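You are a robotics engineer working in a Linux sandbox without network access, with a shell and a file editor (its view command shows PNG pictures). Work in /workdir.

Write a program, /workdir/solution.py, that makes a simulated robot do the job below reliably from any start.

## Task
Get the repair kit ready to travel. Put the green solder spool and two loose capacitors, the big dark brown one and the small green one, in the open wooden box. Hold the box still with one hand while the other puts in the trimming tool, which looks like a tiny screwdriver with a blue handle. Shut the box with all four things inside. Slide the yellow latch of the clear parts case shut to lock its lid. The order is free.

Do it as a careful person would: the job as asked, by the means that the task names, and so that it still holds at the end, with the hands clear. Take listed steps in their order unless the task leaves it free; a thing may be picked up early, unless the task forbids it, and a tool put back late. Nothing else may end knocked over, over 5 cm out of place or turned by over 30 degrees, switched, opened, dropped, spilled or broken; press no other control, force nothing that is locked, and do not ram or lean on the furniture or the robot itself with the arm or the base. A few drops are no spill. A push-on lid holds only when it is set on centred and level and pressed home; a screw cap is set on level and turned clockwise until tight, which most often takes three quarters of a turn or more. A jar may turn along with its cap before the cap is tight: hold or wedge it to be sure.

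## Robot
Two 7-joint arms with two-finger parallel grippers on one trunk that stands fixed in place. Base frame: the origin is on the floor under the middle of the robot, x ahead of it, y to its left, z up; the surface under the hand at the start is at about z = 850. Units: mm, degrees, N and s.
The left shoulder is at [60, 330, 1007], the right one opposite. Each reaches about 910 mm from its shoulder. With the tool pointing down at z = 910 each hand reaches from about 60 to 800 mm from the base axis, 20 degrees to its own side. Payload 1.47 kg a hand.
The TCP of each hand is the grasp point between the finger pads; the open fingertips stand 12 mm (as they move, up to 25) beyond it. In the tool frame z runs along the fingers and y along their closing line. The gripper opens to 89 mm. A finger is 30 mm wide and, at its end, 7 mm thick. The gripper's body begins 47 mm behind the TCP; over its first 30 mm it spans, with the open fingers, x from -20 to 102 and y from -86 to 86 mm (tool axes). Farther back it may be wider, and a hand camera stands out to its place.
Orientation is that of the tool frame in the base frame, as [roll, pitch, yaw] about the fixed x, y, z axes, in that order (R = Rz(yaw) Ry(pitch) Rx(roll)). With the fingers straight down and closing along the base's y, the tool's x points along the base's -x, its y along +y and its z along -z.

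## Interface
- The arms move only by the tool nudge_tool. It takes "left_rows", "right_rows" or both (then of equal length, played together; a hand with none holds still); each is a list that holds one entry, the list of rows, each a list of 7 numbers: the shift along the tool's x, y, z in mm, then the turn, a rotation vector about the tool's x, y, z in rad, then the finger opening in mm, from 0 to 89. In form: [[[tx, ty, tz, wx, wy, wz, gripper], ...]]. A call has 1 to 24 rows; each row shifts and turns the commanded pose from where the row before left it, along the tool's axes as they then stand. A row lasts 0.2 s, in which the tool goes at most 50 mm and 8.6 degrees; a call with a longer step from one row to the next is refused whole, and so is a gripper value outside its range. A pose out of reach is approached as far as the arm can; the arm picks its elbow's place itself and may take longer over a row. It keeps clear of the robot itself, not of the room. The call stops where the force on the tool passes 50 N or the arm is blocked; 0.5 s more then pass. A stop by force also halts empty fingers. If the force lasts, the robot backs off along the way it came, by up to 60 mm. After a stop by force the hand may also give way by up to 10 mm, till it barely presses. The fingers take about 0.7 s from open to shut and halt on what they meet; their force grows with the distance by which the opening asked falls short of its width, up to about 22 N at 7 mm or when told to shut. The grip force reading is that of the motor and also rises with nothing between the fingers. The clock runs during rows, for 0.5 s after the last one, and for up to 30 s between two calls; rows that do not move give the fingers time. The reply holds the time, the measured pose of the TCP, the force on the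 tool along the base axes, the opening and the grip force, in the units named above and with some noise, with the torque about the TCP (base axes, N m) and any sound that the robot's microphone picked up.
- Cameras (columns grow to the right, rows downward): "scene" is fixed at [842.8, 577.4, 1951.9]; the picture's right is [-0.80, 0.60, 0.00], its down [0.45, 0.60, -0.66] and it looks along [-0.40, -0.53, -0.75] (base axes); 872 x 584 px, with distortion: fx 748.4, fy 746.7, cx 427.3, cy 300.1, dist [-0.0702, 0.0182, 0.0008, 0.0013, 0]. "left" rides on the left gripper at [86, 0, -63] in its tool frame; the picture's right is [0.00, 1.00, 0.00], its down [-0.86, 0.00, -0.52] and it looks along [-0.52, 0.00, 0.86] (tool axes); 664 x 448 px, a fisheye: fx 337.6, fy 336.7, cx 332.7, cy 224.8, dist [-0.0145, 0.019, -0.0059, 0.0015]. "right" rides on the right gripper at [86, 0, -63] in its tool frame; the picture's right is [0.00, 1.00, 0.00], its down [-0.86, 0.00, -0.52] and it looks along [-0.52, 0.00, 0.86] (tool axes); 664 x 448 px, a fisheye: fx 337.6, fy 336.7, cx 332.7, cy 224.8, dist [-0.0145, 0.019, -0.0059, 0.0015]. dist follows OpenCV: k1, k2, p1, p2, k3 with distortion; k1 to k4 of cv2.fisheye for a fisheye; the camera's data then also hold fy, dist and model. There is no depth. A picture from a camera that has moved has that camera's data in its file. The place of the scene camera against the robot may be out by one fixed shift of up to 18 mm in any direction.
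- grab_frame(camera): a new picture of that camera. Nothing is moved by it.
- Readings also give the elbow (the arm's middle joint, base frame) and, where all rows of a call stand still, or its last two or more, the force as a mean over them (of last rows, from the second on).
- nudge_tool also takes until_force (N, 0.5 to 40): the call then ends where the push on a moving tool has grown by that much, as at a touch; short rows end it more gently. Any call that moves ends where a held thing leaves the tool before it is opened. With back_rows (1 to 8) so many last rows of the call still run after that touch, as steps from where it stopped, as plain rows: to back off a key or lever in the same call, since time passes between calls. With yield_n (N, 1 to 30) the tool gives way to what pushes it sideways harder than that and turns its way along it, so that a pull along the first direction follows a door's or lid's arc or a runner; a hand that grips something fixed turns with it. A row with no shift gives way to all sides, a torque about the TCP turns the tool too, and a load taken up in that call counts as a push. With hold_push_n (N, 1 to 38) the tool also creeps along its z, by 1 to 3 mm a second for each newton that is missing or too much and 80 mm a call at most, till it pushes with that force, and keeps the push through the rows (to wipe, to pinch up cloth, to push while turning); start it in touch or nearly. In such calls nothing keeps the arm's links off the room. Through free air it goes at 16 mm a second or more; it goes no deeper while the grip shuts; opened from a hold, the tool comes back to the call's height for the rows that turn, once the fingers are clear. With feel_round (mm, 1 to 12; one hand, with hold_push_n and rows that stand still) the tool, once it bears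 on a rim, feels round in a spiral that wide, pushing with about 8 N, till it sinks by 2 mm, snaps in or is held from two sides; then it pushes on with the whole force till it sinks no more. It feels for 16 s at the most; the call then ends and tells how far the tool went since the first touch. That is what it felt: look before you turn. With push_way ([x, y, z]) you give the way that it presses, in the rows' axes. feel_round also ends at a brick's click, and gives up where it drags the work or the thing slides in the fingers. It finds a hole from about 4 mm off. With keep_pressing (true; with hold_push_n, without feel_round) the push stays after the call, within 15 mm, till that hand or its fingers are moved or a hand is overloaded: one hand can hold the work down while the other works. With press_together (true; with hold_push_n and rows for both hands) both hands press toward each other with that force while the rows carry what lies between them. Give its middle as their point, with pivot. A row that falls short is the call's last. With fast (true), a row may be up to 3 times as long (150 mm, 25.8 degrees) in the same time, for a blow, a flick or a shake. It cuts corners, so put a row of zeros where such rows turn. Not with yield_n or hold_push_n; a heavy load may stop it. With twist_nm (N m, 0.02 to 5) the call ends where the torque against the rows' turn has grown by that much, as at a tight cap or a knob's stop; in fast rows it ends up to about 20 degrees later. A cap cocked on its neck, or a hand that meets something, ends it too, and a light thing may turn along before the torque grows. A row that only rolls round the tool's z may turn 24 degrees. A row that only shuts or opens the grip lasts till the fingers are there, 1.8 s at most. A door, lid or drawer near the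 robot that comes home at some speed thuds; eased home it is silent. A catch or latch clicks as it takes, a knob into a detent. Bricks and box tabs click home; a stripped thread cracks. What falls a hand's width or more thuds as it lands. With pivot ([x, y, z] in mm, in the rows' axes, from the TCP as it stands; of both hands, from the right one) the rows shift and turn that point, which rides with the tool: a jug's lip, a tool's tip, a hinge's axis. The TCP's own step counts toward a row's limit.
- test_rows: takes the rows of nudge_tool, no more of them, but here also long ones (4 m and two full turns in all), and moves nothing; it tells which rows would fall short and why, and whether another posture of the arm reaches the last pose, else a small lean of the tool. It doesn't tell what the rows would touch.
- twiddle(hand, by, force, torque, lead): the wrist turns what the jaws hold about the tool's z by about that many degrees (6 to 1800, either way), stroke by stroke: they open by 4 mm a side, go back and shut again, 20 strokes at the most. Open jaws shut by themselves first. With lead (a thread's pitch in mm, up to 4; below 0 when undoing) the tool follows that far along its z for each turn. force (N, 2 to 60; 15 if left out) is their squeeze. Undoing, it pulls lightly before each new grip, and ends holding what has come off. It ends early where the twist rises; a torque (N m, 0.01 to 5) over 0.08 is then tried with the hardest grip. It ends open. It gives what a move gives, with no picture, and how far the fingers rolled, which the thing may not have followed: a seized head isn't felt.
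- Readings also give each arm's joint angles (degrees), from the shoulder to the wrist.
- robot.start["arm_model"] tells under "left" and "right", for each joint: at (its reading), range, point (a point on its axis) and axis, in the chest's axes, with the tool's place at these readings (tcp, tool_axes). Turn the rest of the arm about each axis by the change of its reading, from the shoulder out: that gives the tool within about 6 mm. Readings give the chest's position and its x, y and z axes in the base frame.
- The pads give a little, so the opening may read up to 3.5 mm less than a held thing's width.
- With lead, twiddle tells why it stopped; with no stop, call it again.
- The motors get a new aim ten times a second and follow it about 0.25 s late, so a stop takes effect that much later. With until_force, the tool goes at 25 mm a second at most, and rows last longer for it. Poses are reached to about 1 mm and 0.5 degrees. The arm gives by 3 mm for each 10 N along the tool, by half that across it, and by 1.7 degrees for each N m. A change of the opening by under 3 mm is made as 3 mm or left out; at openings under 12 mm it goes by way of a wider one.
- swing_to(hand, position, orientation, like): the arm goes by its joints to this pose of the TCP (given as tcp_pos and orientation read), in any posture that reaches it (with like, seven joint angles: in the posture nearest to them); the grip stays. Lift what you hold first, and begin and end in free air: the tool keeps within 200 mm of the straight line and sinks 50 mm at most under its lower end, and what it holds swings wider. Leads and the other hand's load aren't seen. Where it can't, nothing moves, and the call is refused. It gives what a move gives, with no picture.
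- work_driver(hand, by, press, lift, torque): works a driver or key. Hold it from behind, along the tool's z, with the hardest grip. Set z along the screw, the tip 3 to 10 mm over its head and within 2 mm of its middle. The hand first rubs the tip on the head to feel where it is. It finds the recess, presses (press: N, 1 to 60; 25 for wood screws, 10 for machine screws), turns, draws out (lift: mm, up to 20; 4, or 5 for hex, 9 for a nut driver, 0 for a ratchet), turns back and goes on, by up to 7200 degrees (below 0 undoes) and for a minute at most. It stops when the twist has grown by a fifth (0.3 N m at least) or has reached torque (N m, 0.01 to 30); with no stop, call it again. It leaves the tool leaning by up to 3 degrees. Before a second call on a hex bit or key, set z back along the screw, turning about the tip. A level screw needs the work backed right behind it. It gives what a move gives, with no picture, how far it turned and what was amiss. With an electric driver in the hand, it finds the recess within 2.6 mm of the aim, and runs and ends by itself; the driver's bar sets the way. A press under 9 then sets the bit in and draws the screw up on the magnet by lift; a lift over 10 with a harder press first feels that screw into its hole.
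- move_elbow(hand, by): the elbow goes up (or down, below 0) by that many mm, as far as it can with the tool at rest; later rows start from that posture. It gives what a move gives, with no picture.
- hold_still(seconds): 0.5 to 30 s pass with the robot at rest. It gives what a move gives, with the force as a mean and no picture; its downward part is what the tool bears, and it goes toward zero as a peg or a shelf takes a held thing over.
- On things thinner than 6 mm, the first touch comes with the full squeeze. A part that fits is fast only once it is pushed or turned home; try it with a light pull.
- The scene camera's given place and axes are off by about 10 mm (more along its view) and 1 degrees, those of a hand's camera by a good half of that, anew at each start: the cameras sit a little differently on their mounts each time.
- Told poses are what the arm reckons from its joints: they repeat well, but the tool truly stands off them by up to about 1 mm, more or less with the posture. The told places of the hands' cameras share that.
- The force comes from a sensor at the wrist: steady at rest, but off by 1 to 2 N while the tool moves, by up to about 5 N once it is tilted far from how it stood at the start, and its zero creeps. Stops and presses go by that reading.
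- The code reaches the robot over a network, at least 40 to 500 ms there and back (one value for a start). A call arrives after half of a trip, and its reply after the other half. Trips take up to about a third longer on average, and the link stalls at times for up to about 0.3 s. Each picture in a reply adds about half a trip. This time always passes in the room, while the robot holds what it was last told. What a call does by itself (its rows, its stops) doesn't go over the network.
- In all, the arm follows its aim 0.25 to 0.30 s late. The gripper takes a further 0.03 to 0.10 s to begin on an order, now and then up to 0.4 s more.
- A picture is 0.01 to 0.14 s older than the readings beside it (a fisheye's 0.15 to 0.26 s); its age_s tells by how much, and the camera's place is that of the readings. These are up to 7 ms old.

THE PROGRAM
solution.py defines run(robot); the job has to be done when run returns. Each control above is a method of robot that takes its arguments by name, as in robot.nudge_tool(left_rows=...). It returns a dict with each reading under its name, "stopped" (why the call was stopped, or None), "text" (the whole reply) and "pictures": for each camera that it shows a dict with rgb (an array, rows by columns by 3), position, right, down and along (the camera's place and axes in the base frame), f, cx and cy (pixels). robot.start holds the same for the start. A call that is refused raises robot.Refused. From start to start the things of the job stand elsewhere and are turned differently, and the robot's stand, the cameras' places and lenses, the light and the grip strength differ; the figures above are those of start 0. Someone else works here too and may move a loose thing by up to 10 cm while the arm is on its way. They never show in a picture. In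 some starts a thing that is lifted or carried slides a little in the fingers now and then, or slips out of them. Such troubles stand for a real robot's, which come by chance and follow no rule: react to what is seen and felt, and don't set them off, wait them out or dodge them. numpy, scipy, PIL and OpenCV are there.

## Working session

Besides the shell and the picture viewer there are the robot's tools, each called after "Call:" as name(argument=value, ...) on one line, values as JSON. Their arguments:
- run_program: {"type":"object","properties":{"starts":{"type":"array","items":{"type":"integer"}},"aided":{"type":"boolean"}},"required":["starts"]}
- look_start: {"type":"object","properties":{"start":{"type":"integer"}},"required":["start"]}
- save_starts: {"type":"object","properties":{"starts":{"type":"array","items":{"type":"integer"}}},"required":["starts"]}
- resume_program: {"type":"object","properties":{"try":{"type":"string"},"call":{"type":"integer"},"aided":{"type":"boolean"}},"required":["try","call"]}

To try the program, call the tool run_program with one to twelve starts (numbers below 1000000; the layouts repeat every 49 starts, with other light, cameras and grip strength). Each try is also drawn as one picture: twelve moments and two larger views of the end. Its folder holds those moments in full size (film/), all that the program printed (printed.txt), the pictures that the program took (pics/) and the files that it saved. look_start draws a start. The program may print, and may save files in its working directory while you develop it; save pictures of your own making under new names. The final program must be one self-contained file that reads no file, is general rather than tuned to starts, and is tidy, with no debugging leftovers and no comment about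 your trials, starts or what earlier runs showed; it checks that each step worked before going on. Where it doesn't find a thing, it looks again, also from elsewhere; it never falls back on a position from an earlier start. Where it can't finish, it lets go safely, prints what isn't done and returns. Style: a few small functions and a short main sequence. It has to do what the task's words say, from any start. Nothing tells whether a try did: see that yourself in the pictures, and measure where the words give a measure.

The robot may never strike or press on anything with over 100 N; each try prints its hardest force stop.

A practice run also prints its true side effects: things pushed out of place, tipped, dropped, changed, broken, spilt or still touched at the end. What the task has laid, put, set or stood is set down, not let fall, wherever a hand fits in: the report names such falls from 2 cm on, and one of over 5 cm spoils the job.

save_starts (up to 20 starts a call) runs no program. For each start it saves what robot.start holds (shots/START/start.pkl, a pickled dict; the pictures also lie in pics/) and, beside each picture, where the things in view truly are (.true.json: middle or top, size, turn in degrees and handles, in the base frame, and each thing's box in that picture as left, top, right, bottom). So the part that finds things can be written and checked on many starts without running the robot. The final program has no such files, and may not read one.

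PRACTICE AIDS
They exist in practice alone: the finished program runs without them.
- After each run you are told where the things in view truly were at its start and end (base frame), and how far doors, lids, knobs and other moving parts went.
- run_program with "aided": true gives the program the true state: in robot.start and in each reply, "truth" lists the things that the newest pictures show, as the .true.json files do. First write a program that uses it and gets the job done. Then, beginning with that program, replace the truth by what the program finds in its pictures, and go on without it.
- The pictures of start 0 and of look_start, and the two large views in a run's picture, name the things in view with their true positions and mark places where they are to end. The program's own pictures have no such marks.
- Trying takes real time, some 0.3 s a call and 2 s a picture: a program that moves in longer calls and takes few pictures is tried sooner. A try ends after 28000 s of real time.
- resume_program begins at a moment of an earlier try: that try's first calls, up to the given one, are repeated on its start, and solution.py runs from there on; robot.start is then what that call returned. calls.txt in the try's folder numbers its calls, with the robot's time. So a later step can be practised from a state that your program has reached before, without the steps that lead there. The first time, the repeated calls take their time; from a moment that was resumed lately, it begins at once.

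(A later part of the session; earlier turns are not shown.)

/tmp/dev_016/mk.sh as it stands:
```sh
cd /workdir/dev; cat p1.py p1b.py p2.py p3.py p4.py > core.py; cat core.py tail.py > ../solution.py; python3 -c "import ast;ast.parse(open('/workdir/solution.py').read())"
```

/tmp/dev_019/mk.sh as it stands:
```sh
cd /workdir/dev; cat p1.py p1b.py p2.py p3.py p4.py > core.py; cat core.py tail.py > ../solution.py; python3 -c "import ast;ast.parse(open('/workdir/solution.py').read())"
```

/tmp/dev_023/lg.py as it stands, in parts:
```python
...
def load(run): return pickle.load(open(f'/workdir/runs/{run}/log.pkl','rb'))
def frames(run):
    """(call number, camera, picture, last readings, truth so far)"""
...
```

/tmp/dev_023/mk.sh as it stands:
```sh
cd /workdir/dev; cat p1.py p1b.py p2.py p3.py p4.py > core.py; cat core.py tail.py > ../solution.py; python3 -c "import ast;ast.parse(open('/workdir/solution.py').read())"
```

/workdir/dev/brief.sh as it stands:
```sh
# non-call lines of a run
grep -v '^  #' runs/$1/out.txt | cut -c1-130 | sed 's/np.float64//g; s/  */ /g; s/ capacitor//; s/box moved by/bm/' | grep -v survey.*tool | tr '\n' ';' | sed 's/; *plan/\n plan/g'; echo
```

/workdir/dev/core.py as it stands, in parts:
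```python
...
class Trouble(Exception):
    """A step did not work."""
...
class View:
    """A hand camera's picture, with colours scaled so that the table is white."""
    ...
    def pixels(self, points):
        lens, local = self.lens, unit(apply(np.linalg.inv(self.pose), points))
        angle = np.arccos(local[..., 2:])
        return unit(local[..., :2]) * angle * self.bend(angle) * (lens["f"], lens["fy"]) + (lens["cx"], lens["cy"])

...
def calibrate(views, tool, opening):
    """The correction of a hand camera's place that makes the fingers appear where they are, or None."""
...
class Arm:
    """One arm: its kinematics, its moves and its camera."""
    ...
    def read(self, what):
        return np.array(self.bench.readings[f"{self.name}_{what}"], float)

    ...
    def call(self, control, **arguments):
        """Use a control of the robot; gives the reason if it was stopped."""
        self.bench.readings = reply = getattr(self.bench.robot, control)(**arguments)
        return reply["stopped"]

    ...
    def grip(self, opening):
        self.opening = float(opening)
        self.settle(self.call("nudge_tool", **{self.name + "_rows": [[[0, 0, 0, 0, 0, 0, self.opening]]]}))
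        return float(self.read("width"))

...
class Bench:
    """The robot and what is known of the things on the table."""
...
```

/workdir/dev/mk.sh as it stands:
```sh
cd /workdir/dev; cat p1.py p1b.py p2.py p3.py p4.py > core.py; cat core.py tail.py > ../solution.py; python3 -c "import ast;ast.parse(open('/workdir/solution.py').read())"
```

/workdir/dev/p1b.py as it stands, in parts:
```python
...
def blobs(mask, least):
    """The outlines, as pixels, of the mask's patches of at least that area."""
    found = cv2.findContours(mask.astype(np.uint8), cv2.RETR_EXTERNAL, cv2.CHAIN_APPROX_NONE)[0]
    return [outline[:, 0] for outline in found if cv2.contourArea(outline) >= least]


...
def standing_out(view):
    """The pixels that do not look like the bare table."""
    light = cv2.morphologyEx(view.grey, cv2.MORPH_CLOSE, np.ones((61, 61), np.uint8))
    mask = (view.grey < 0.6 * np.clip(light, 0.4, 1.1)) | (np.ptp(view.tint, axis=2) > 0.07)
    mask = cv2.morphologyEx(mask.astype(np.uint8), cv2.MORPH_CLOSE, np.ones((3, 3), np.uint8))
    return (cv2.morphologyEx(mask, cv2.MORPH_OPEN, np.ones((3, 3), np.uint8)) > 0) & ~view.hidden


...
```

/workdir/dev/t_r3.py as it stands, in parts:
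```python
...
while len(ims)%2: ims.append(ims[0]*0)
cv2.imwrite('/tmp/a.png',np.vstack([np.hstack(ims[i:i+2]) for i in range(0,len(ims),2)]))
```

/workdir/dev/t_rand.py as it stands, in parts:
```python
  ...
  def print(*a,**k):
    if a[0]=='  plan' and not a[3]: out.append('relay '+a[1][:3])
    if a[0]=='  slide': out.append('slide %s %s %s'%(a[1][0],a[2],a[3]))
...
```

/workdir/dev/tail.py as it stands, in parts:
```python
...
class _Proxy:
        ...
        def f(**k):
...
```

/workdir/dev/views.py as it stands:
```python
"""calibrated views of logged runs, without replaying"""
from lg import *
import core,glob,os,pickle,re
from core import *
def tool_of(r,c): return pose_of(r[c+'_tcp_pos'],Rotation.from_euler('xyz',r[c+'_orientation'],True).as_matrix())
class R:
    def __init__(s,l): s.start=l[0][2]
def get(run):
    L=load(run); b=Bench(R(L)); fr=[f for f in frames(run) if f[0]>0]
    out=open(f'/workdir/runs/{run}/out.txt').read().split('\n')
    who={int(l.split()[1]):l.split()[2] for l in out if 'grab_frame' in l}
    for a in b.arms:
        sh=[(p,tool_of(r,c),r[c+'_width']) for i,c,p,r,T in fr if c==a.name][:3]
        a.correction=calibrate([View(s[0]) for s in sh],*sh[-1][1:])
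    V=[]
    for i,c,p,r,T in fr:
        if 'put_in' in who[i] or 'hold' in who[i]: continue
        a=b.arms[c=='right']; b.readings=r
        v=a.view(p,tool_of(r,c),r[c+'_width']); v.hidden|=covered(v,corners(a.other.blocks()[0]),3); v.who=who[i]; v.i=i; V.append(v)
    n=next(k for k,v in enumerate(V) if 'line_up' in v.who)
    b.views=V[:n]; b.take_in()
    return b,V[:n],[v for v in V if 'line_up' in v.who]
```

Call:
run_program(starts=[55,57,59,73])

```text
start 55: the program ran to its end; ended at 383 s after 173 calls; force stops 0; side effects: none; picture: runs/027_start55/film.png
truly, at the start (base frame, mm): solder spool middle [402.0, -17.0, 861.0], turned -106.0 degrees; wooden box top [355.0, 106.0, 860.0], turned 119.0 degrees; 4700 microfarad radial capacitor middle [332.0, -187.0, 859.0], turned -108.0 degrees; wooden box middle [355.0, 106.0, 873.0], turned 119.0 degrees; 470 microfarad 50 volt radial capacitor middle [362.0, -125.0, 856.0], turned 124.0 degrees; trimming tool middle [388.0, -256.0, 854.0], turned 174.0 degrees; wooden box lid middle [386.0, 50.0, 942.0], turned to 105.0 degrees (shut 0.0, open 105.0); case latch middle [624.0, -249.0, 907.0], slid to 0.0 (shut 12.0, open 0.0); empty label core middle [350.0, -360.0, 863.0], turned -90.0 degrees; 1000 microfarad axial capacitor middle [500.0, -84.0, 857.0], turned -14.0 degrees; 1000 microfarad axial capacitor middle [475.0, -48.0, 857.0], turned -27.0 degrees; 1000 microfarad axial capacitor middle [523.0, -119.0, 857.0], turned -26.0 degrees; 1000 microfarad axial capacitor middle [498.0, -64.0, 858.0], turned -14.0 degrees; film capacitor middle [536.0, -194.0, 854.0], turned -136.0 degrees; 1000 microfarad axial capacitor middle [526.0, -104.0, 860.0], turned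 157.0 degrees; 1000 microfarad axial capacitor middle [542.0, -135.0, 860.0], turned 46.0 degrees
truly, at the end (base frame, mm): solder spool middle [379.0, 102.0, 871.0], turned 54.0 degrees; wooden box top [356.0, 105.0, 860.0], turned 118.0 degrees; 4700 microfarad radial capacitor middle [330.0, 81.0, 869.0], turned 118.0 degrees; wooden box middle [356.0, 105.0, 873.0], turned 118.0 degrees; 470 microfarad 50 volt radial capacitor middle [380.0, 142.0, 866.0], turned 118.0 degrees; trimming tool middle [330.0, 105.0, 864.0], turned 31.0 degrees; wooden box lid middle [356.0, 105.0, 900.0], turned to -0.0 degrees (shut 0.0, open 105.0); case latch middle [639.0, -252.0, 907.0], slid to 12.5 (shut 12.0, open 0.0)
truly, parts that move: wooden box lid turns from 0 (shut) to 105 (open) degrees: 105 at the start, -0 to 105 on the way, -0 at the end; case latch slides from 12 (shut) to 0 (open) mm: 0 at the start, 0 to 12.5 on the way, 12.5 at the end; tester switch slides from 0 (shut) to 14 (open) mm: 0 at the start, 0 to 0 on the way, 0 at the end; parts case lid turns from 0 (shut) to 180 (open) degrees: -0 at the start, -0 to -0 on the way, -0 at the end
The repair kit is ready to travel.
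cpu 14 calls 174

start 57: the program ran to its end; ended at 390 s after 176 calls; force stops 0; side effects: none; picture: runs/027_start57/film.png
truly, at the start (base frame, mm): solder spool middle [356.0, 53.0, 861.0], turned 89.0 degrees; wooden box top [340.0, 178.0, 860.0], turned 67.0 degrees; 4700 microfarad radial capacitor middle [272.0, 32.0, 859.0], turned -7.0 degrees; wooden box middle [340.0, 178.0, 873.0], turned 67.0 degrees; 470 microfarad 50 volt radial capacitor middle [263.0, -385.0, 856.0], turned 14.0 degrees; trimming tool middle [428.0, -331.0, 854.0], turned -90.0 degrees; wooden box lid middle [315.0, 119.0, 942.0], turned to 105.0 degrees (shut 0.0, open 105.0); case latch middle [624.0, -299.0, 907.0], slid to 0.0 (shut 12.0, open 0.0); 1000 microfarad axial capacitor middle [475.0, -98.0, 857.0], turned -27.0 degrees; 1000 microfarad axial capacitor middle [500.0, -134.0, 857.0], turned -14.0 degrees; 1000 microfarad axial capacitor middle [498.0, -114.0, 858.0], turned -14.0 degrees; 1000 microfarad axial capacitor middle [523.0, -169.0, 857.0], turned -26.0 degrees; 1000 microfarad axial capacitor middle [526.0, -154.0, 860.0], turned 157.0 degrees; empty label core middle [350.0, -410.0, 863.0], turned -90.0 degrees; 1000 microfarad axial capacitor middle [489.0, -78.0, 857.0], turned -160.0 degrees; 1000 microfarad axial capacitor middle [478.0, -65.0, 862.0], turned 22.0 degrees
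truly, at the end (base frame, mm): solder spool middle [317.0, 171.0, 871.0], turned -145.0 degrees; wooden box top [339.0, 176.0, 860.0], turned 67.0 degrees; 4700 microfarad radial capacitor middle [365.0, 148.0, 869.0], turned -113.0 degrees; wooden box middle [339.0, 176.0, 873.0], turned 67.0 degrees; 470 microfarad 50 volt radial capacitor middle [310.0, 213.0, 866.0], turned 67.0 degrees; trimming tool middle [361.0, 183.0, 864.0], turned 155.0 degrees; wooden box lid middle [339.0, 177.0, 900.0], turned to -0.0 degrees (shut 0.0, open 105.0); case latch middle [639.0, -302.0, 907.0], slid to 12.5 (shut 12.0, open 0.0)
truly, parts that move: wooden box lid turns from 0 (shut) to 105 (open) degrees: 105 at the start, -0 to 105 on the way, -0 at the end; case latch slides from 12 (shut) to 0 (open) mm: 0 at the start, 0 to 12.5 on the way, 12.5 at the end; tester switch slides from 0 (shut) to 14 (open) mm: 0 at the start, 0 to 0 on the way, 0 at the end; tester start key slides from 0 (shut) to 2 (open) mm: -0 at the start, -0 to -0 on the way, -0 at the end; tester dial turns from 0 (shut) to 120 (open) degrees: 0 at the start, 0 to 0 on the way, 0 at the end; parts case lid turns from 0 (shut) to 180 (open) degrees: -0 at the start, -0 to -0 on the way, -0 at the end
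The repair kit is ready to travel.
cpu 31 calls 177

start 59: the program ran to its end; ended at 352 s after 181 calls; force stops 0; side effects: none; picture: runs/027_start59/film.png
truly, at the start (base frame, mm): solder spool middle [340.0, -114.0, 861.0], turned -78.0 degrees; wooden box top [388.0, 210.0, 860.0], turned 27.0 degrees; 4700 microfarad radial capacitor middle [247.0, -97.0, 859.0], turned 67.0 degrees; wooden box middle [388.0, 210.0, 873.0], turned 27.0 degrees; 470 microfarad 50 volt radial capacitor middle [236.0, -219.0, 856.0], turned -54.0 degrees; trimming tool middle [404.0, -271.0, 854.0], turned 35.0 degrees; wooden box lid middle [331.0, 181.0, 942.0], turned to 105.0 degrees (shut 0.0, open 105.0); case latch middle [624.0, -249.0, 907.0], slid to 0.0 (shut 12.0, open 0.0); 680 microfarad radial capacitor middle [536.0, -338.0, 860.0], turned -134.0 degrees; 680 microfarad radial capacitor middle [541.0, -351.0, 859.0], turned -134.0 degrees; 680 microfarad radial capacitor middle [555.0, -360.0, 859.0], turned 128.0 degrees; 680 microfarad radial capacitor middle [528.0, -329.0, 856.0], turned -134.0 degrees; 680 microfarad radial capacitor middle [567.0, -329.0, 856.0], turned 80.0 degrees; 680 microfarad radial capacitor middle [541.0, -362.0, 860.0], turned 128.0 degrees; 680 microfarad radial capacitor middle [577.0, -339.0, 856.0], turned 80.0 degrees; 680 microfarad radial capacitor middle [517.0, -332.0, 856.0], turned -82.0 degrees
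truly, at the end (base frame, mm): solder spool middle [370.0, 222.0, 871.0], turned -79.0 degrees; wooden box top [387.0, 210.0, 860.0], turned 27.0 degrees; 4700 microfarad radial capacitor middle [388.0, 170.0, 869.0], turned -153.0 degrees; wooden box middle [387.0, 210.0, 873.0], turned 27.0 degrees; 470 microfarad 50 volt radial capacitor middle [389.0, 254.0, 866.0], turned 26.0 degrees; trimming tool middle [410.0, 199.0, 864.0], turned 114.0 degrees; wooden box lid middle [388.0, 210.0, 900.0], turned to -0.0 degrees (shut 0.0, open 105.0); case latch middle [639.0, -252.0, 907.0], slid to 12.5 (shut 12.0, open 0.0)
truly, parts that move: wooden box lid turns from 0 (shut) to 105 (open) degrees: 105 at the start, -0 to 105 on the way, -0 at the end; case latch slides from 12 (shut) to 0 (open) mm: 0 at the start, 0 to 12.5 on the way, 12.5 at the end; tester switch slides from 0 (shut) to 14 (open) mm: 0 at the start, 0 to 0 on the way, 0 at the end; tester start key slides from 0 (shut) to 2 (open) mm: -0 at the start, -0 to -0 on the way, -0 at the end; tester dial turns from 0 (shut) to 120 (open) degrees: 0 at the start, 0 to 0 on the way, 0 at the end; parts case lid turns from 0 (shut) to 180 (open) degrees: -0 at the start, -0 to -0 on the way, -0 at the end
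The repair kit is ready to travel.
cpu 16 calls 181

start 73: the program ran to its end; ended at 373 s after 177 calls; force stops 0; side effects: none; picture: runs/027_start73/film.png
truly, at the start (base frame, mm): solder spool middle [356.0, -163.0, 861.0], turned -116.0 degrees; wooden box top [432.0, 249.0, 860.0], turned 110.0 degrees; 4700 microfarad radial capacitor middle [362.0, -30.0, 859.0], turned -54.0 degrees; wooden box middle [432.0, 249.0, 873.0], turned 110.0 degrees; 470 microfarad 50 volt radial capacitor middle [297.0, 49.0, 856.0], turned 165.0 degrees; trimming tool middle [272.0, -200.0, 854.0], turned 90.0 degrees; wooden box lid middle [454.0, 189.0, 942.0], turned to 105.0 degrees (shut 0.0, open 105.0); case latch middle [674.0, -199.0, 907.0], slid to 0.0 (shut 12.0, open 0.0); 1000 microfarad axial capacitor middle [525.0, 2.0, 857.0], turned -27.0 degrees; 1000 microfarad axial capacitor middle [550.0, -34.0, 857.0], turned -14.0 degrees; 1000 microfarad axial capacitor middle [528.0, 35.0, 862.0], turned 22.0 degrees; 1000 microfarad axial capacitor middle [548.0, -14.0, 858.0], turned -14.0 degrees; 1000 microfarad axial capacitor middle [573.0, -69.0, 857.0], turned -26.0 degrees; empty label core middle [400.0, -310.0, 863.0], turned -90.0 degrees; 1000 microfarad axial capacitor middle [576.0, -54.0, 860.0], turned 157.0 degrees; 1000 microfarad axial capacitor middle [539.0, 22.0, 857.0], turned -160.0 degrees
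truly, at the end (base frame, mm): solder spool middle [454.0, 243.0, 871.0], turned 56.0 degrees; wooden box top [434.0, 248.0, 860.0], turned 110.0 degrees; 4700 microfarad radial capacitor middle [404.0, 229.0, 874.0], turned 111.0 degrees; wooden box middle [434.0, 248.0, 873.0], turned 110.0 degrees; 470 microfarad 50 volt radial capacitor middle [472.0, 275.0, 866.0], turned -86.0 degrees; trimming tool middle [408.0, 252.0, 864.0], turned 23.0 degrees; wooden box lid middle [434.0, 249.0, 900.0], turned to -0.0 degrees (shut 0.0, open 105.0); case latch middle [689.0, -201.0, 907.0], slid to 12.5 (shut 12.0, open 0.0)
truly, parts that move: wooden box lid turns from 0 (shut) to 105 (open) degrees: 105 at the start, -0 to 105 on the way, -0 at the end; case latch slides from 12 (shut) to 0 (open) mm: 0 at the start, 0 to 12.5 on the way, 12.5 at the end; tester start key slides from 0 (shut) to 2 (open) mm: -0 at the start, -0 to -0 on the way, -0 at the end; tester switch slides from 0 (shut) to 14 (open) mm: 0 at the start, 0 to 0 on the way, 0 at the end; tester dial turns from 0 (shut) to 120 (open) degrees: 0 at the start, 0 to 0 on the way, 0 at the end; parts case lid turns from 0 (shut) to 180 (open) degrees: -0 at the start, -0 to -0 on the way, -0 at the end
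The repair kit is ready to travel.
cpu 51 calls 178
```

```bash
cd /workdir/dev; wc -l /tmp/rand2.txt; grep TROUBLE /tmp/rand2.txt; grep -c slide /tmp/rand2.txt; cat > /tmp/hook_drop.py <<'E'

import sys
_mv, _done = Arm.move, set()
def _move(self, way, *a, **k):
    if len(self.load) and self.holds not in _done and sys._getframe(1).f_code.co_name == "travel":
        _done.add(self.holds); r = np.random.default_rng(int(self.aim[0, 3] * 100))
        n = max(1, int(len(way) * r.uniform(0.1, 1.05)))
        _mv(self, way[:n]); self.grip(self.read("width") + 8); self.call("hold_still", seconds=0.5); self.grip(0)
        print("  DROP", self.holds, self.aim[:3, 3].round(), (np.linalg.inv(self.bench.box) @ self.aim)[:2, 3].round())
        raise Trouble("slipped")
    return _mv(self, way, *a, **k)
Arm.move = _move
E
cat core.py /tmp/hook_drop.py tail.py > ../solution.py
```

```text
58 /tmp/rand2.txt
2048 [284.0, 279.0, -10] 2s TROUBLE neither hand can get there big ['close_box', 'shut_lid', 'plan_lid']
4
```

Call:
run_program(starts=[56,58,61,62])

```text
start 56: the program ran to its end; ended at 770 s after 352 calls; force stops 0; side effects: none; picture: runs/028_start56/film.png
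truly, at the start (base frame, mm): solder spool middle [406.0, -175.0, 861.0], turned 110.0 degrees; wooden box top [353.0, 33.0, 860.0], turned 58.0 degrees; 4700 microfarad radial capacitor middle [424.0, -110.0, 859.0], turned -77.0 degrees; wooden box middle [353.0, 33.0, 873.0], turned 58.0 degrees; 470 microfarad 50 volt radial capacitor middle [245.0, -382.0, 856.0], turned 13.0 degrees; trimming tool middle [344.0, -269.0, 854.0], turned -24.0 degrees; wooden box lid middle [319.0, -21.0, 942.0], turned to 105.0 degrees (shut 0.0, open 105.0); case latch middle [624.0, -299.0, 907.0], slid to 0.0 (shut 12.0, open 0.0); empty label core middle [350.0, -410.0, 863.0], turned -90.0 degrees; 1000 microfarad axial capacitor middle [478.0, -65.0, 862.0], turned 22.0 degrees; 1000 microfarad axial capacitor middle [475.0, -98.0, 857.0], turned -27.0 degrees; 1000 microfarad axial capacitor middle [489.0, -78.0, 857.0], turned -160.0 degrees; 1000 microfarad axial capacitor middle [510.0, -47.0, 858.0], turned 33.0 degrees; 1000 microfarad axial capacitor middle [521.0, -61.0, 857.0], turned 30.0 degrees; 1000 microfarad axial capacitor middle [511.0, -88.0, 857.0], turned 44.0 degrees; 1000 microfarad axial capacitor middle [498.0, -114.0, 858.0], turned -14.0 degrees
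truly, at the end (base frame, mm): solder spool middle [332.0, 34.0, 871.0], turned -168.0 degrees; wooden box top [354.0, 34.0, 860.0], turned 57.0 degrees; 4700 microfarad radial capacitor middle [373.0, 3.0, 872.0], turned -122.0 degrees; wooden box middle [354.0, 34.0, 873.0], turned 57.0 degrees; 470 microfarad 50 volt radial capacitor middle [333.0, 74.0, 866.0], turned 57.0 degrees; trimming tool middle [377.0, 33.0, 864.0], turned 144.0 degrees; wooden box lid middle [354.0, 34.0, 900.0], turned to -0.0 degrees (shut 0.0, open 105.0); case latch middle [640.0, -302.0, 907.0], slid to 12.5 (shut 12.0, open 0.0)
truly, parts that move: wooden box lid turns from 0 (shut) to 105 (open) degrees: 105 at the start, -0 to 105 on the way, -0 at the end; case latch slides from 12 (shut) to 0 (open) mm: 0 at the start, 0 to 12.5 on the way, 12.5 at the end; tester switch slides from 0 (shut) to 14 (open) mm: 0 at the start, 0 to 0 on the way, 0 at the end; tester start key slides from 0 (shut) to 2 (open) mm: -0 at the start, -0 to -0 on the way, -0 at the end; tester dial turns from 0 (shut) to 120 (open) degrees: 0 at the start, 0 to 0 on the way, 0 at the end; parts case lid turns from 0 (shut) to 180 (open) degrees: -0 at the start, -0 to -0 on the way, -0 at the end
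pack: slipped
pack: slipped
pack: slipped
pack: slipped
The repair kit is ready to travel.
cpu 55 calls 353

start 58: the program ran to its end; ended at 589 s after 336 calls; force stops 0; side effects: none; picture: runs/028_start58/film.png
truly, at the start (base frame, mm): solder spool middle [453.0, -161.0, 861.0], turned 82.0 degrees; wooden box top [393.0, 18.0, 860.0], turned -168.0 degrees; 4700 microfarad radial capacitor middle [350.0, -166.0, 859.0], turned -1.0 degrees; wooden box middle [393.0, 18.0, 873.0], turned -168.0 degrees; 470 microfarad 50 volt radial capacitor middle [496.0, -301.0, 856.0], turned -76.0 degrees; trimming tool middle [378.0, -294.0, 854.0], turned 116.0 degrees; wooden box lid middle [456.0, 31.0, 942.0], turned to 105.0 degrees (shut 0.0, open 105.0); case latch middle [674.0, -299.0, 907.0], slid to 0.0 (shut 12.0, open 0.0); empty label core middle [400.0, -410.0, 863.0], turned -90.0 degrees; 1000 microfarad axial capacitor middle [528.0, -65.0, 862.0], turned 22.0 degrees; 1000 microfarad axial capacitor middle [560.0, -47.0, 858.0], turned 33.0 degrees; 1000 microfarad axial capacitor middle [539.0, -78.0, 857.0], turned -160.0 degrees; 1000 microfarad axial capacitor middle [525.0, -98.0, 857.0], turned -27.0 degrees; 1000 microfarad axial capacitor middle [571.0, -61.0, 857.0], turned 30.0 degrees; 1000 microfarad axial capacitor middle [592.0, -24.0, 860.0], turned 29.0 degrees; 1000 microfarad axial capacitor middle [561.0, -88.0, 857.0], turned 44.0 degrees
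truly, at the end (base frame, mm): solder spool middle [403.0, 37.0, 871.0], turned -81.0 degrees; wooden box top [393.0, 18.0, 860.0], turned -168.0 degrees; 4700 microfarad radial capacitor middle [408.0, -15.0, 869.0], turned -168.0 degrees; wooden box middle [393.0, 18.0, 873.0], turned -168.0 degrees; 470 microfarad 50 volt radial capacitor middle [366.0, 50.0, 866.0], turned -169.0 degrees; trimming tool middle [385.0, -5.0, 864.0], turned 105.0 degrees; wooden box lid middle [392.0, 18.0, 900.0], turned to -0.0 degrees (shut 0.0, open 105.0); case latch middle [689.0, -302.0, 907.0], slid to 12.4 (shut 12.0, open 0.0)
truly, parts that move: wooden box lid turns from 0 (shut) to 105 (open) degrees: 105 at the start, -0 to 105 on the way, -0 at the end; case latch slides from 12 (shut) to 0 (open) mm: 0 at the start, 0 to 12.5 on the way, 12.4 at the end; tester switch slides from 0 (shut) to 14 (open) mm: 0 at the start, 0 to 0 on the way, 0 at the end; tester start key slides from 0 (shut) to 2 (open) mm: -0 at the start, -0 to -0 on the way, -0 at the end; tester dial turns from 0 (shut) to 120 (open) degrees: 0 at the start, 0 to 0 on the way, 0 at the end; tester cover turns from 0 (shut) to 100 (open) degrees: -0 at the start, -0 to -0 on the way, -0 at the end; parts case lid turns from 0 (shut) to 180 (open) degrees: -0 at the start, -0 to -0 on the way, -0 at the end
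pack: slipped
pack: slipped
pack: slipped
pack: slipped
close_box: neither hand can get there
The repair kit is ready to travel.
cpu 60 calls 337

start 61: the program ran to its end; ended at 890 s after 344 calls; force stops 0; side effects: solder spool was dropped, not set down; stock cap was dropped, not set down; solder spool was let fall 5 cm into its place; 470 microfarad 50 volt radial capacitor was let fall 5 cm into its place; picture: runs/028_start61/film.png
truly, at the start (base frame, mm): solder spool middle [259.0, 34.0, 861.0], turned 149.0 degrees; wooden box top [271.0, 175.0, 860.0], turned 171.0 degrees; 4700 microfarad radial capacitor middle [226.0, -235.0, 859.0], turned -166.0 degrees; wooden box middle [271.0, 175.0, 873.0], turned 171.0 degrees; 470 microfarad 50 volt radial capacitor middle [331.0, 14.0, 856.0], turned 113.0 degrees; trimming tool middle [367.0, -228.0, 854.0], turned 71.0 degrees; wooden box lid middle [334.0, 166.0, 942.0], turned to 105.0 degrees (shut 0.0, open 105.0); case latch middle [574.0, -249.0, 907.0], slid to 0.0 (shut 12.0, open 0.0); 1000 microfarad axial capacitor middle [450.0, -84.0, 857.0], turned -14.0 degrees; 1000 microfarad axial capacitor middle [473.0, -119.0, 857.0], turned -26.0 degrees; 1000 microfarad axial capacitor middle [425.0, -48.0, 857.0], turned -27.0 degrees; 1000 microfarad axial capacitor middle [448.0, -64.0, 858.0], turned -14.0 degrees; 1000 microfarad axial capacitor middle [476.0, -104.0, 860.0], turned 157.0 degrees; 1000 microfarad axial capacitor middle [492.0, -135.0, 860.0], turned 46.0 degrees; 1000 microfarad axial capacitor middle [474.0, -75.0, 857.0], turned -25.0 degrees; film capacitor middle [486.0, -194.0, 854.0], turned -136.0 degrees
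truly, at the end (base frame, mm): solder spool middle [253.0, 159.0, 871.0], turned -37.0 degrees; wooden box top [273.0, 175.0, 860.0], turned 171.0 degrees; 4700 microfarad radial capacitor middle [295.0, 207.0, 872.0], turned -11.0 degrees; wooden box middle [273.0, 175.0, 873.0], turned 171.0 degrees; 470 microfarad 50 volt radial capacitor middle [257.0, 119.0, 866.0], turned -26.0 degrees; trimming tool middle [271.0, 185.0, 864.0], turned -87.0 degrees; wooden box lid middle [273.0, 175.0, 900.0], turned to -0.0 degrees (shut 0.0, open 105.0); case latch middle [589.0, -252.0, 907.0], slid to 12.5 (shut 12.0, open 0.0); tester cover middle [464.0, 622.0, 920.0], turned to -0.0 degrees (shut 0.0, open 100.0)
truly, parts that move: wooden box lid turns from 0 (shut) to 105 (open) degrees: 105 at the start, -0 to 105 on the way, -0 at the end; case latch slides from 12 (shut) to 0 (open) mm: 0 at the start, 0 to 12.5 on the way, 12.5 at the end; parts scale tare button slides from 0 (shut) to 2 (open) mm: -0 at the start, -0 to -0 on the way, -0 at the end; tester cover turns from 0 (shut) to 100 (open) degrees: -0 at the start, -0 to -0 on the way, -0 at the end; tester switch slides from 0 (shut) to 14 (open) mm: 0 at the start, 0 to 0 on the way, 0 at the end; tester dial turns from 0 (shut) to 120 (open) degrees: 0 at the start, 0 to 0 on the way, 0 at the end; tester start key slides from 0 (shut) to 2 (open) mm: -0 at the start, -0 to -0 on the way, -0 at the end; parts case lid turns from 0 (shut) to 180 (open) degrees: -0 at the start, -0 to -0 on the way, -0 at the end
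pack: slipped
pack: slipped
pack: slipped
pack: slipped
The repair kit is ready to travel.
cpu 225 calls 345

start 62: the program ran to its end; ended at 1521 s after 639 calls; force stops 0; side effects: none; picture: runs/028_start62/film.png
truly, at the start (base frame, mm): solder spool middle [298.0, -33.0, 861.0], turned -170.0 degrees; wooden box top [339.0, 173.0, 860.0], turned 161.0 degrees; 4700 microfarad radial capacitor middle [221.0, -51.0, 859.0], turned 93.0 degrees; wooden box middle [339.0, 173.0, 873.0], turned 161.0 degrees; 470 microfarad 50 volt radial capacitor middle [345.0, -262.0, 856.0], turned 132.0 degrees; trimming tool middle [387.0, -166.0, 854.0], turned 50.0 degrees; wooden box lid middle [399.0, 152.0, 942.0], turned to 105.0 degrees (shut 0.0, open 105.0); case latch middle [574.0, -199.0, 907.0], slid to 0.0 (shut 12.0, open 0.0); film capacitor middle [486.0, -144.0, 854.0], turned -136.0 degrees; 1000 microfarad axial capacitor middle [473.0, -69.0, 857.0], turned -26.0 degrees; film capacitor middle [493.0, -177.0, 854.0], turned -3.0 degrees; 1000 microfarad axial capacitor middle [492.0, -85.0, 860.0], turned 46.0 degrees; 1000 microfarad axial capacitor middle [450.0, -34.0, 857.0], turned -14.0 degrees; film capacitor middle [520.0, -194.0, 861.0], turned -109.0 degrees; film capacitor middle [506.0, -149.0, 854.0], turned 67.0 degrees; 1000 microfarad axial capacitor middle [476.0, -54.0, 860.0], turned 157.0 degrees
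truly, at the end (base frame, mm): solder spool middle [351.0, 187.0, 871.0], turned -37.0 degrees; wooden box top [340.0, 173.0, 860.0], turned 161.0 degrees; 4700 microfarad radial capacitor middle [336.0, 139.0, 869.0], turned 160.0 degrees; wooden box middle [340.0, 173.0, 873.0], turned 161.0 degrees; 470 microfarad 50 volt radial capacitor middle [228.0, 112.0, 856.0], turned 11.0 degrees; trimming tool middle [284.0, -82.0, 854.0], turned 47.0 degrees; wooden box lid middle [401.0, 152.0, 942.0], turned to 105.0 degrees (shut 0.0, open 105.0); case latch middle [574.0, -199.0, 907.0], slid to 0.0 (shut 12.0, open 0.0); 1000 microfarad axial capacitor middle [425.0, 2.0, 857.0], turned -27.0 degrees; 1000 microfarad axial capacitor middle [448.0, -14.0, 858.0], turned -14.0 degrees; 1000 microfarad axial capacitor middle [428.0, 35.0, 862.0], turned 22.0 degrees; 1000 microfarad axial capacitor middle [450.0, -34.0, 857.0], turned -14.0 degrees; 1000 microfarad axial capacitor middle [439.0, 22.0, 857.0], turned -160.0 degrees; 1000 microfarad axial capacitor middle [461.0, 12.0, 857.0], turned 44.0 degrees; 1000 microfarad axial capacitor middle [474.0, -25.0, 857.0], turned -25.0 degrees; 1000 microfarad axial capacitor middle [477.0, -4.0, 857.0], turned -80.0 degrees
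truly, parts that move: wooden box lid turns from 0 (shut) to 105 (open) degrees: 105 at the start, 105 to 105 on the way, 105 at the end; case latch slides from 12 (shut) to 0 (open) mm: 0 at the start, 0 to 0 on the way, 0 at the end; tester cover turns from 0 (shut) to 100 (open) degrees: -0 at the start, -0 to -0 on the way, -0 at the end; parts scale tare button slides from 0 (shut) to 2 (open) mm: -0 at the start, -0 to -0 on the way, -0 at the end; alcohol pump dish slides from 0 (shut) to 7 (open) mm: -0 at the start, -0 to -0 on the way, -0 at the end; tester start key slides from 0 (shut) to 2 (open) mm: -0 at the start, -0 to -0 on the way, -0 at the end; tester switch slides from 0 (shut) to 14 (open) mm: 0 at the start, 0 to 0 on the way, 0 at the end; tester dial turns from 0 (shut) to 120 (open) degrees: 0 at the start, 0 to 0 on the way, 0 at the end
pack: the small capacitor is not in sight
pack: the spool is not where it was
pack: slipped
pack: slipped
pack: no way to make room by moving the box
Traceback (most recent call last):
KeyboardInterrupt: cpu cap
cpu 906 calls 640
```

```bash
cd /workdir; sh dev/mk.sh; for r in 028_start62 028_start61 028_start58; do echo == $r; grep -v '^  #' runs/$r/out.txt | grep -v '^  route\|box moved\|^  File\|^    \|^  down' | sed "s/'box.*\]$//; s/\.0//g; s/np.float64//g; s/  */ /g" | cut -c1-150 | head -48; done; wc -l /tmp/rand2.txt; grep TROUBLE /tmp/rand2.txt
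```

```text
== 028_start62
 survey 158 (0.94, 612) {'too': (374, -181, 50), 'sma': (347, -266, 133), 'big': (220, -56, 93), 'spo': (297, -34, 19), 
 plan tool right True [ 0. -0. -57.] [12. 36. 10.] [[-0, 0.6, -0.8], [43.8, -46.1, 58.2]]
 seen tool [ 374.6 -179.9] 50 off 1 0 doubt 035 (0.66, 7)
 DROP tool [280. -59. 940.] [-20. 240.]
pack: slipped
 survey 160 (0.94, 610) {'too': (273, -86, 63), 'sma': (348, -265, 131), 'big': (220, -55, 93), 'spo': (297, -34, 17), 
 plan tool left True [ 0. 0. -57.] [ 12. -36. 10.] [[-0, -0.6, -0.8], [43.8, 46.1, 58.2]]
pack: the tool is not where it was
 survey 160 (0.96, 1509) {'sma': (347, -266, 131), 'too': (272, -86, 60), 'big': (221, -55, 93), 'spo': (297, -34, 18), 
 plan tool left True [ 0. 0. -57.] [ 12. -36. 10.] [[-0, -0.6, -0.8], [43.8, 46.1, 58.2]]
pack: the tool is not where it was
 survey 160 (0.95, 608) {'too': (273, -86, 62), 'sma': (348, -265, 131), 'big': (221, -55, 93), 'spo': (298, -34, 108), 
 plan tool right True [ 0. 0. -57.] [12. 36. 10.] [[-0, 0.6, -0.8], [43.8, -46.1, 58.2]]
pack: the tool is not where it was
 survey 158 (0.95, 610) {'too': (273, -87, 58), 'sma': (347, -265, 132), 'big': (220, -55, 94), 'spo': (297, -34, 106), 
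 plan small capacitor right True [ 0. 0. -57.] [ 17. -37. 18.] None
 seen small capacitor [ 347. -265.9] 131 off 0.5 -1 doubt 079 
 DROP small capacitor [271. -19. 940.] [ 3. 203.]
pack: slipped
 survey 160 (0.95, 1521) {'too': (272, -86, 60), 'spo': (296, -33, 153), 'big': (220, -55, 93), 
pack: the small capacitor is not in sight
 survey 160 (0.95, 1518) {'too': (272, -85, 62), 'spo': (296, -33, 162), 'big': (221, -55, 94), 
pack: the small capacitor is not in sight
 survey 160 (0.94, 1511) {'too': (272, -86, 60), 'spo': (297, -34, 176), 'big': (221, -56, 92), 
pack: the small capacitor is not in sight
 survey 160 (0.96, 1517) {'too': (272, -86, 62), 'spo': (297, -34, 177), 'big': (220, -56, 91), 
 plan spool left True [ 0. -0. -57.] [-13. -18. 12.] None
pack: the spool is not where it was
 survey 160 (0.95, 1527) {'spo': (296, -33, 165), 'too': (272, -86, 61), 'big': (220, -56, 93), 
 plan spool left True [ 0. 0. -57.] [-12. 20. 16.] None
 seen spool [295.1 -36.9] 105 off 4.2 0 doubt 089 
 DROP spool [326. 83. 939.] [-17. 89.]
pack: slipped
 survey 158 (0.94, 1522) {'spo': (323, 66, 79), 'too': (271, -96, 47), 'sma': (233, -19, 111), 'big': (221, -54, 92), 
 plan spool right True [-10. 0. -56.] [ -9. -18. 23.] None
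 seen spool [323.4 64.2] -116 off 1.4 0 doubt 038 
 plan big capacitor left True [-10. 0. -56.] [-4. 34. 17.] None
 seen big capacitor [220.4 -55.7] 92 off 1.4 1 doubt 04 
 DROP big capacitor [229. -32. 941.] [ 37. 230.]
pack: slipped
 survey 160 (0.92, 622) {'sma': (224, 110, 13), 'big': (215, -70, 23), 'too': (272, -96, 48), 
 plan big capacitor left True [ 0. 0. -57.] [-10. 34. 22.] None
 seen big capacitor [215.4 -69.3] 23 off 0.3 -1 doubt 042 
pack: no way to make room by moving the box
 survey 160 (0.92, 636) {'sma': (224, 111, 13), 'too': (272, -96, 47), 
Traceback (most recent call last):
KeyboardInterrupt: cpu cap
cpu 906 calls 640
== 028_start61
 survey 160 (0.92, 491) {'sma': (332, 10, 111), 'big': (231, -235, 14), 'too': (362, -245, 70), 'spo': (260, 33, 158), 
 plan tool right True [ 0. -0. -57.] [12. 36. 10.] [[-0, 0.6, -0.8], [43.8, -46.1, 58.2]]
 seen tool [ 362.7 -245.1] 71 off 0.4 1 doubt 03 (0.28, 5)
 DROP tool [243. 32. 941.] [ 7. 145.]
pack: slipped
 survey 160 (0.9, 484) {'sma': (332, 10, 113), 'too': (168, 33, 71), 'big': (232, -235, 15), 'spo': (261, 33, 163), 
 plan tool left True [ 0. -0. -57.] [ 12. -36. 10.] [[-0, -0.6, -0.8], [43.8, 46.1, 58.2]]
 seen tool [165.6 33.9] 70 off 2.3 -1 doubt 089 (01, 5)
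 plan small capacitor left True [ 0. 0. -57.] [17. 38. 18.] None
 seen small capacitor [331.4 9.5] 113 off 0.8 1 doubt 046 
 DROP small capacitor [247. 130. 941.] [18. 47.]
pack: slipped
 survey 160 (0.22, 1335) {'big': (231, -235, 14), 'spo': (261, 33, 162), 
 plan spool left True [ 0. 0. -57.] [-13. 17. 22.] None
 seen spool [257.7 33.7] 117 off 2.9 0 doubt 026 
 DROP spool [251. 140. 940.] [15. 37.]
pack: slipped
 survey 160 (0.22, 1355) {'big': (228, -234, 16), 
 plan big capacitor right True [ 0. 0. -57.] [-10. -34. 22.] None
 seen big capacitor [ 230.1 -232.6] -165 off 1.9 -2 doubt 031 
 DROP big capacitor [ 215. -164. 939.] [ 7. 343.]
pack: slipped
 survey 160 (0.48, 503) {'big': (207, -173, 36), 
 plan big capacitor left True [ 0. 0. -57.] [-11. -34. 22.] None
 seen big capacitor [ 205.6 -171.2] -146 off 2 -1 doubt 034 
 lid gap 2.2
 latch [16.2 0.4] slid 13.2
The repair kit is ready to travel.
cpu 225 calls 345
== 028_start58
 survey 260 (0.95, 865) {'big': (345, -166, 179), 'too': (386, -310, 115), 'sma': (496, -298, 101), 'spo': (450, -163, 22), 
 plan tool right True [ 0. 0. -57.] [12. 36. 10.] [[-0, 0.6, -0.8], [43.8, -46.1, 58.2]]
 seen tool [ 386.9 -312.5] 116 off 2.4 0 doubt 056 (0.25, 5)
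 DROP tool [ 390. -229. 940.] [ 53. 243.]
pack: slipped
 survey 260 (0.95, 860) {'big': (345, -167, 0), 'too': (397, -205, 96), 'sma': (496, -298, 102), 'spo': (451, -163, 21), 
 plan tool right True [ 0. 0. -57.] [12. 36. 10.] [[-0, 0.6, -0.8], [43.8, -46.1, 58.2]]
 seen tool [ 396.8 -206.7] 95 off 1.8 0 doubt 037 (0.4, 7)
 plan small capacitor right True [ 0. 0. -57.] [ 18. -38. 18.] None
 seen small capacitor [ 495.8 -300.1] 102 off 1.8 -1 doubt 067 
 DROP small capacitor [ 453. -253. 939.] [ -2. 276.]
pack: slipped
 survey 260 (0.96, 862) {'big': (346, -167, 0), 'spo': (451, -164, 22), 'sma': (450, -253, 139), 
 plan small capacitor right True [ 0. -0. -57.] [ 18. -37. 18.] None
 seen small capacitor [ 451.4 -252.8] 138 off 1.7 -1 doubt 079 
 plan spool right True [ 0. 0. -57.] [-13. -18. 20.] None
 seen spool [ 454.6 -161.6] -158 off 4.5 0 doubt 026 
 DROP spool [ 366. -105. 939.] [ 50. 114.]
pack: slipped
 survey 260 (0.95, 863) {'big': (346, -166, 1), 'spo': (374, -114, 138), 
 plan spool right True [ 0. 0. -57.] [-13. -18. 19.] None
 seen spool [ 375.9 -113.6] -117 off 2.2 0 doubt 027 
 plan big capacitor right True [ 0. -0. -57.] [-10. 34. 23.] None
 seen big capacitor [ 348.4 -167.1] 180 off 2.4 -1 doubt 034 
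 DROP big capacitor [ 358. -142. 939.] [ 66. 149.]
pack: slipped
 survey 260 (0.94, 863) {'big': (362, -140, 33), 
 plan big capacitor right True [ 0. -0. -57.] [-10. 35. 24.] None
 seen big capacitor [ 365. -139.7] -149 off 3 -1 doubt 035 
close_box: neither hand can get there
 survey 260 (0.96, 861) {
 lid gap 1.9
 latch [16. 0.6] slid 13
The repair kit is ready to travel.
cpu 60 calls 337
150 /tmp/rand2.txt
2048 [284.0, 279.0, -10] 2s TROUBLE neither hand can get there big ['close_box', 'shut_lid', 'plan_lid']
```

```bash
cd /workdir/dev; cat > _a.py <<'E'
from views import *
run='028_start62'
L=load(run); b=Bench(R(L)); fr=[f for f in frames(run) if f[0]>0]
out=open(f'/workdir/runs/{run}/out.txt').read().split('\n')
who={int(l.split()[1]):l.split()[2] for l in out if 'grab_frame' in l}
for a in b.arms:
    sh=[(p,tool_of(r,c),r[c+'_width']) for i,c,p,r,T in fr if c==a.name][:3]
    a.correction=calibrate([View(s[0]) for s in sh],*sh[-1][1:])
lu=[i for i in who if 'line_up' in who[i]]; print(lu)
keep=[(i,who[i],c,p,b.arms[c=='right'].correction,tool_of(r,c),r[c+'_width']) for i,c,p,r,T in fr if i in lu[1:4]+lu[5:7] or lu[4]+10<i<lu[4]+60]
pickle.dump((keep,L[0]),open('/tmp/merged.pkl','wb'))
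ims=[]
for i,w,c,p,corr,tool,wd in keep:
    v=View(p,corr); close='line_up' in w; px=v.pixels(np.array([[280,-65,859.] if close else [227,-38,859.]]))[0]; h=150 if close else 45
    if not(0<px[0]<664 and 0<px[1]<448): continue
    im=(np.clip(v.rgb*200,0,255)[...,::-1]).astype(np.uint8).copy()
    k=300/(2*h); x,y=px.astype(int)
    cr=cv2.resize(cv2.copyMakeBorder(im,h,h,h,h,0)[y:y+2*h,x:x+2*h],(300,300),interpolation=cv2.INTER_CUBIC)
    for o in blobs(standing_out(v),60): cv2.polylines(cr,[((o-(x-h,y-h)+.5)*k).astype(np.int32)],True,(0,0,255),1)
    cv2.putText(cr,str(i),(2,14),0,0.5,(0,255,255),1); ims.append(cr)
ims=ims[:12]
while len(ims)%4: ims.append(ims[0]*0)
cv2.imwrite('/tmp/a.png',np.vstack([np.hstack(ims[i:i+4]) for i in range(0,len(ims),4)]))
E
python3 _a.py
```

```text
[26, 79, 138, 166, 194, 416, 475, 545, 564, 604]
```

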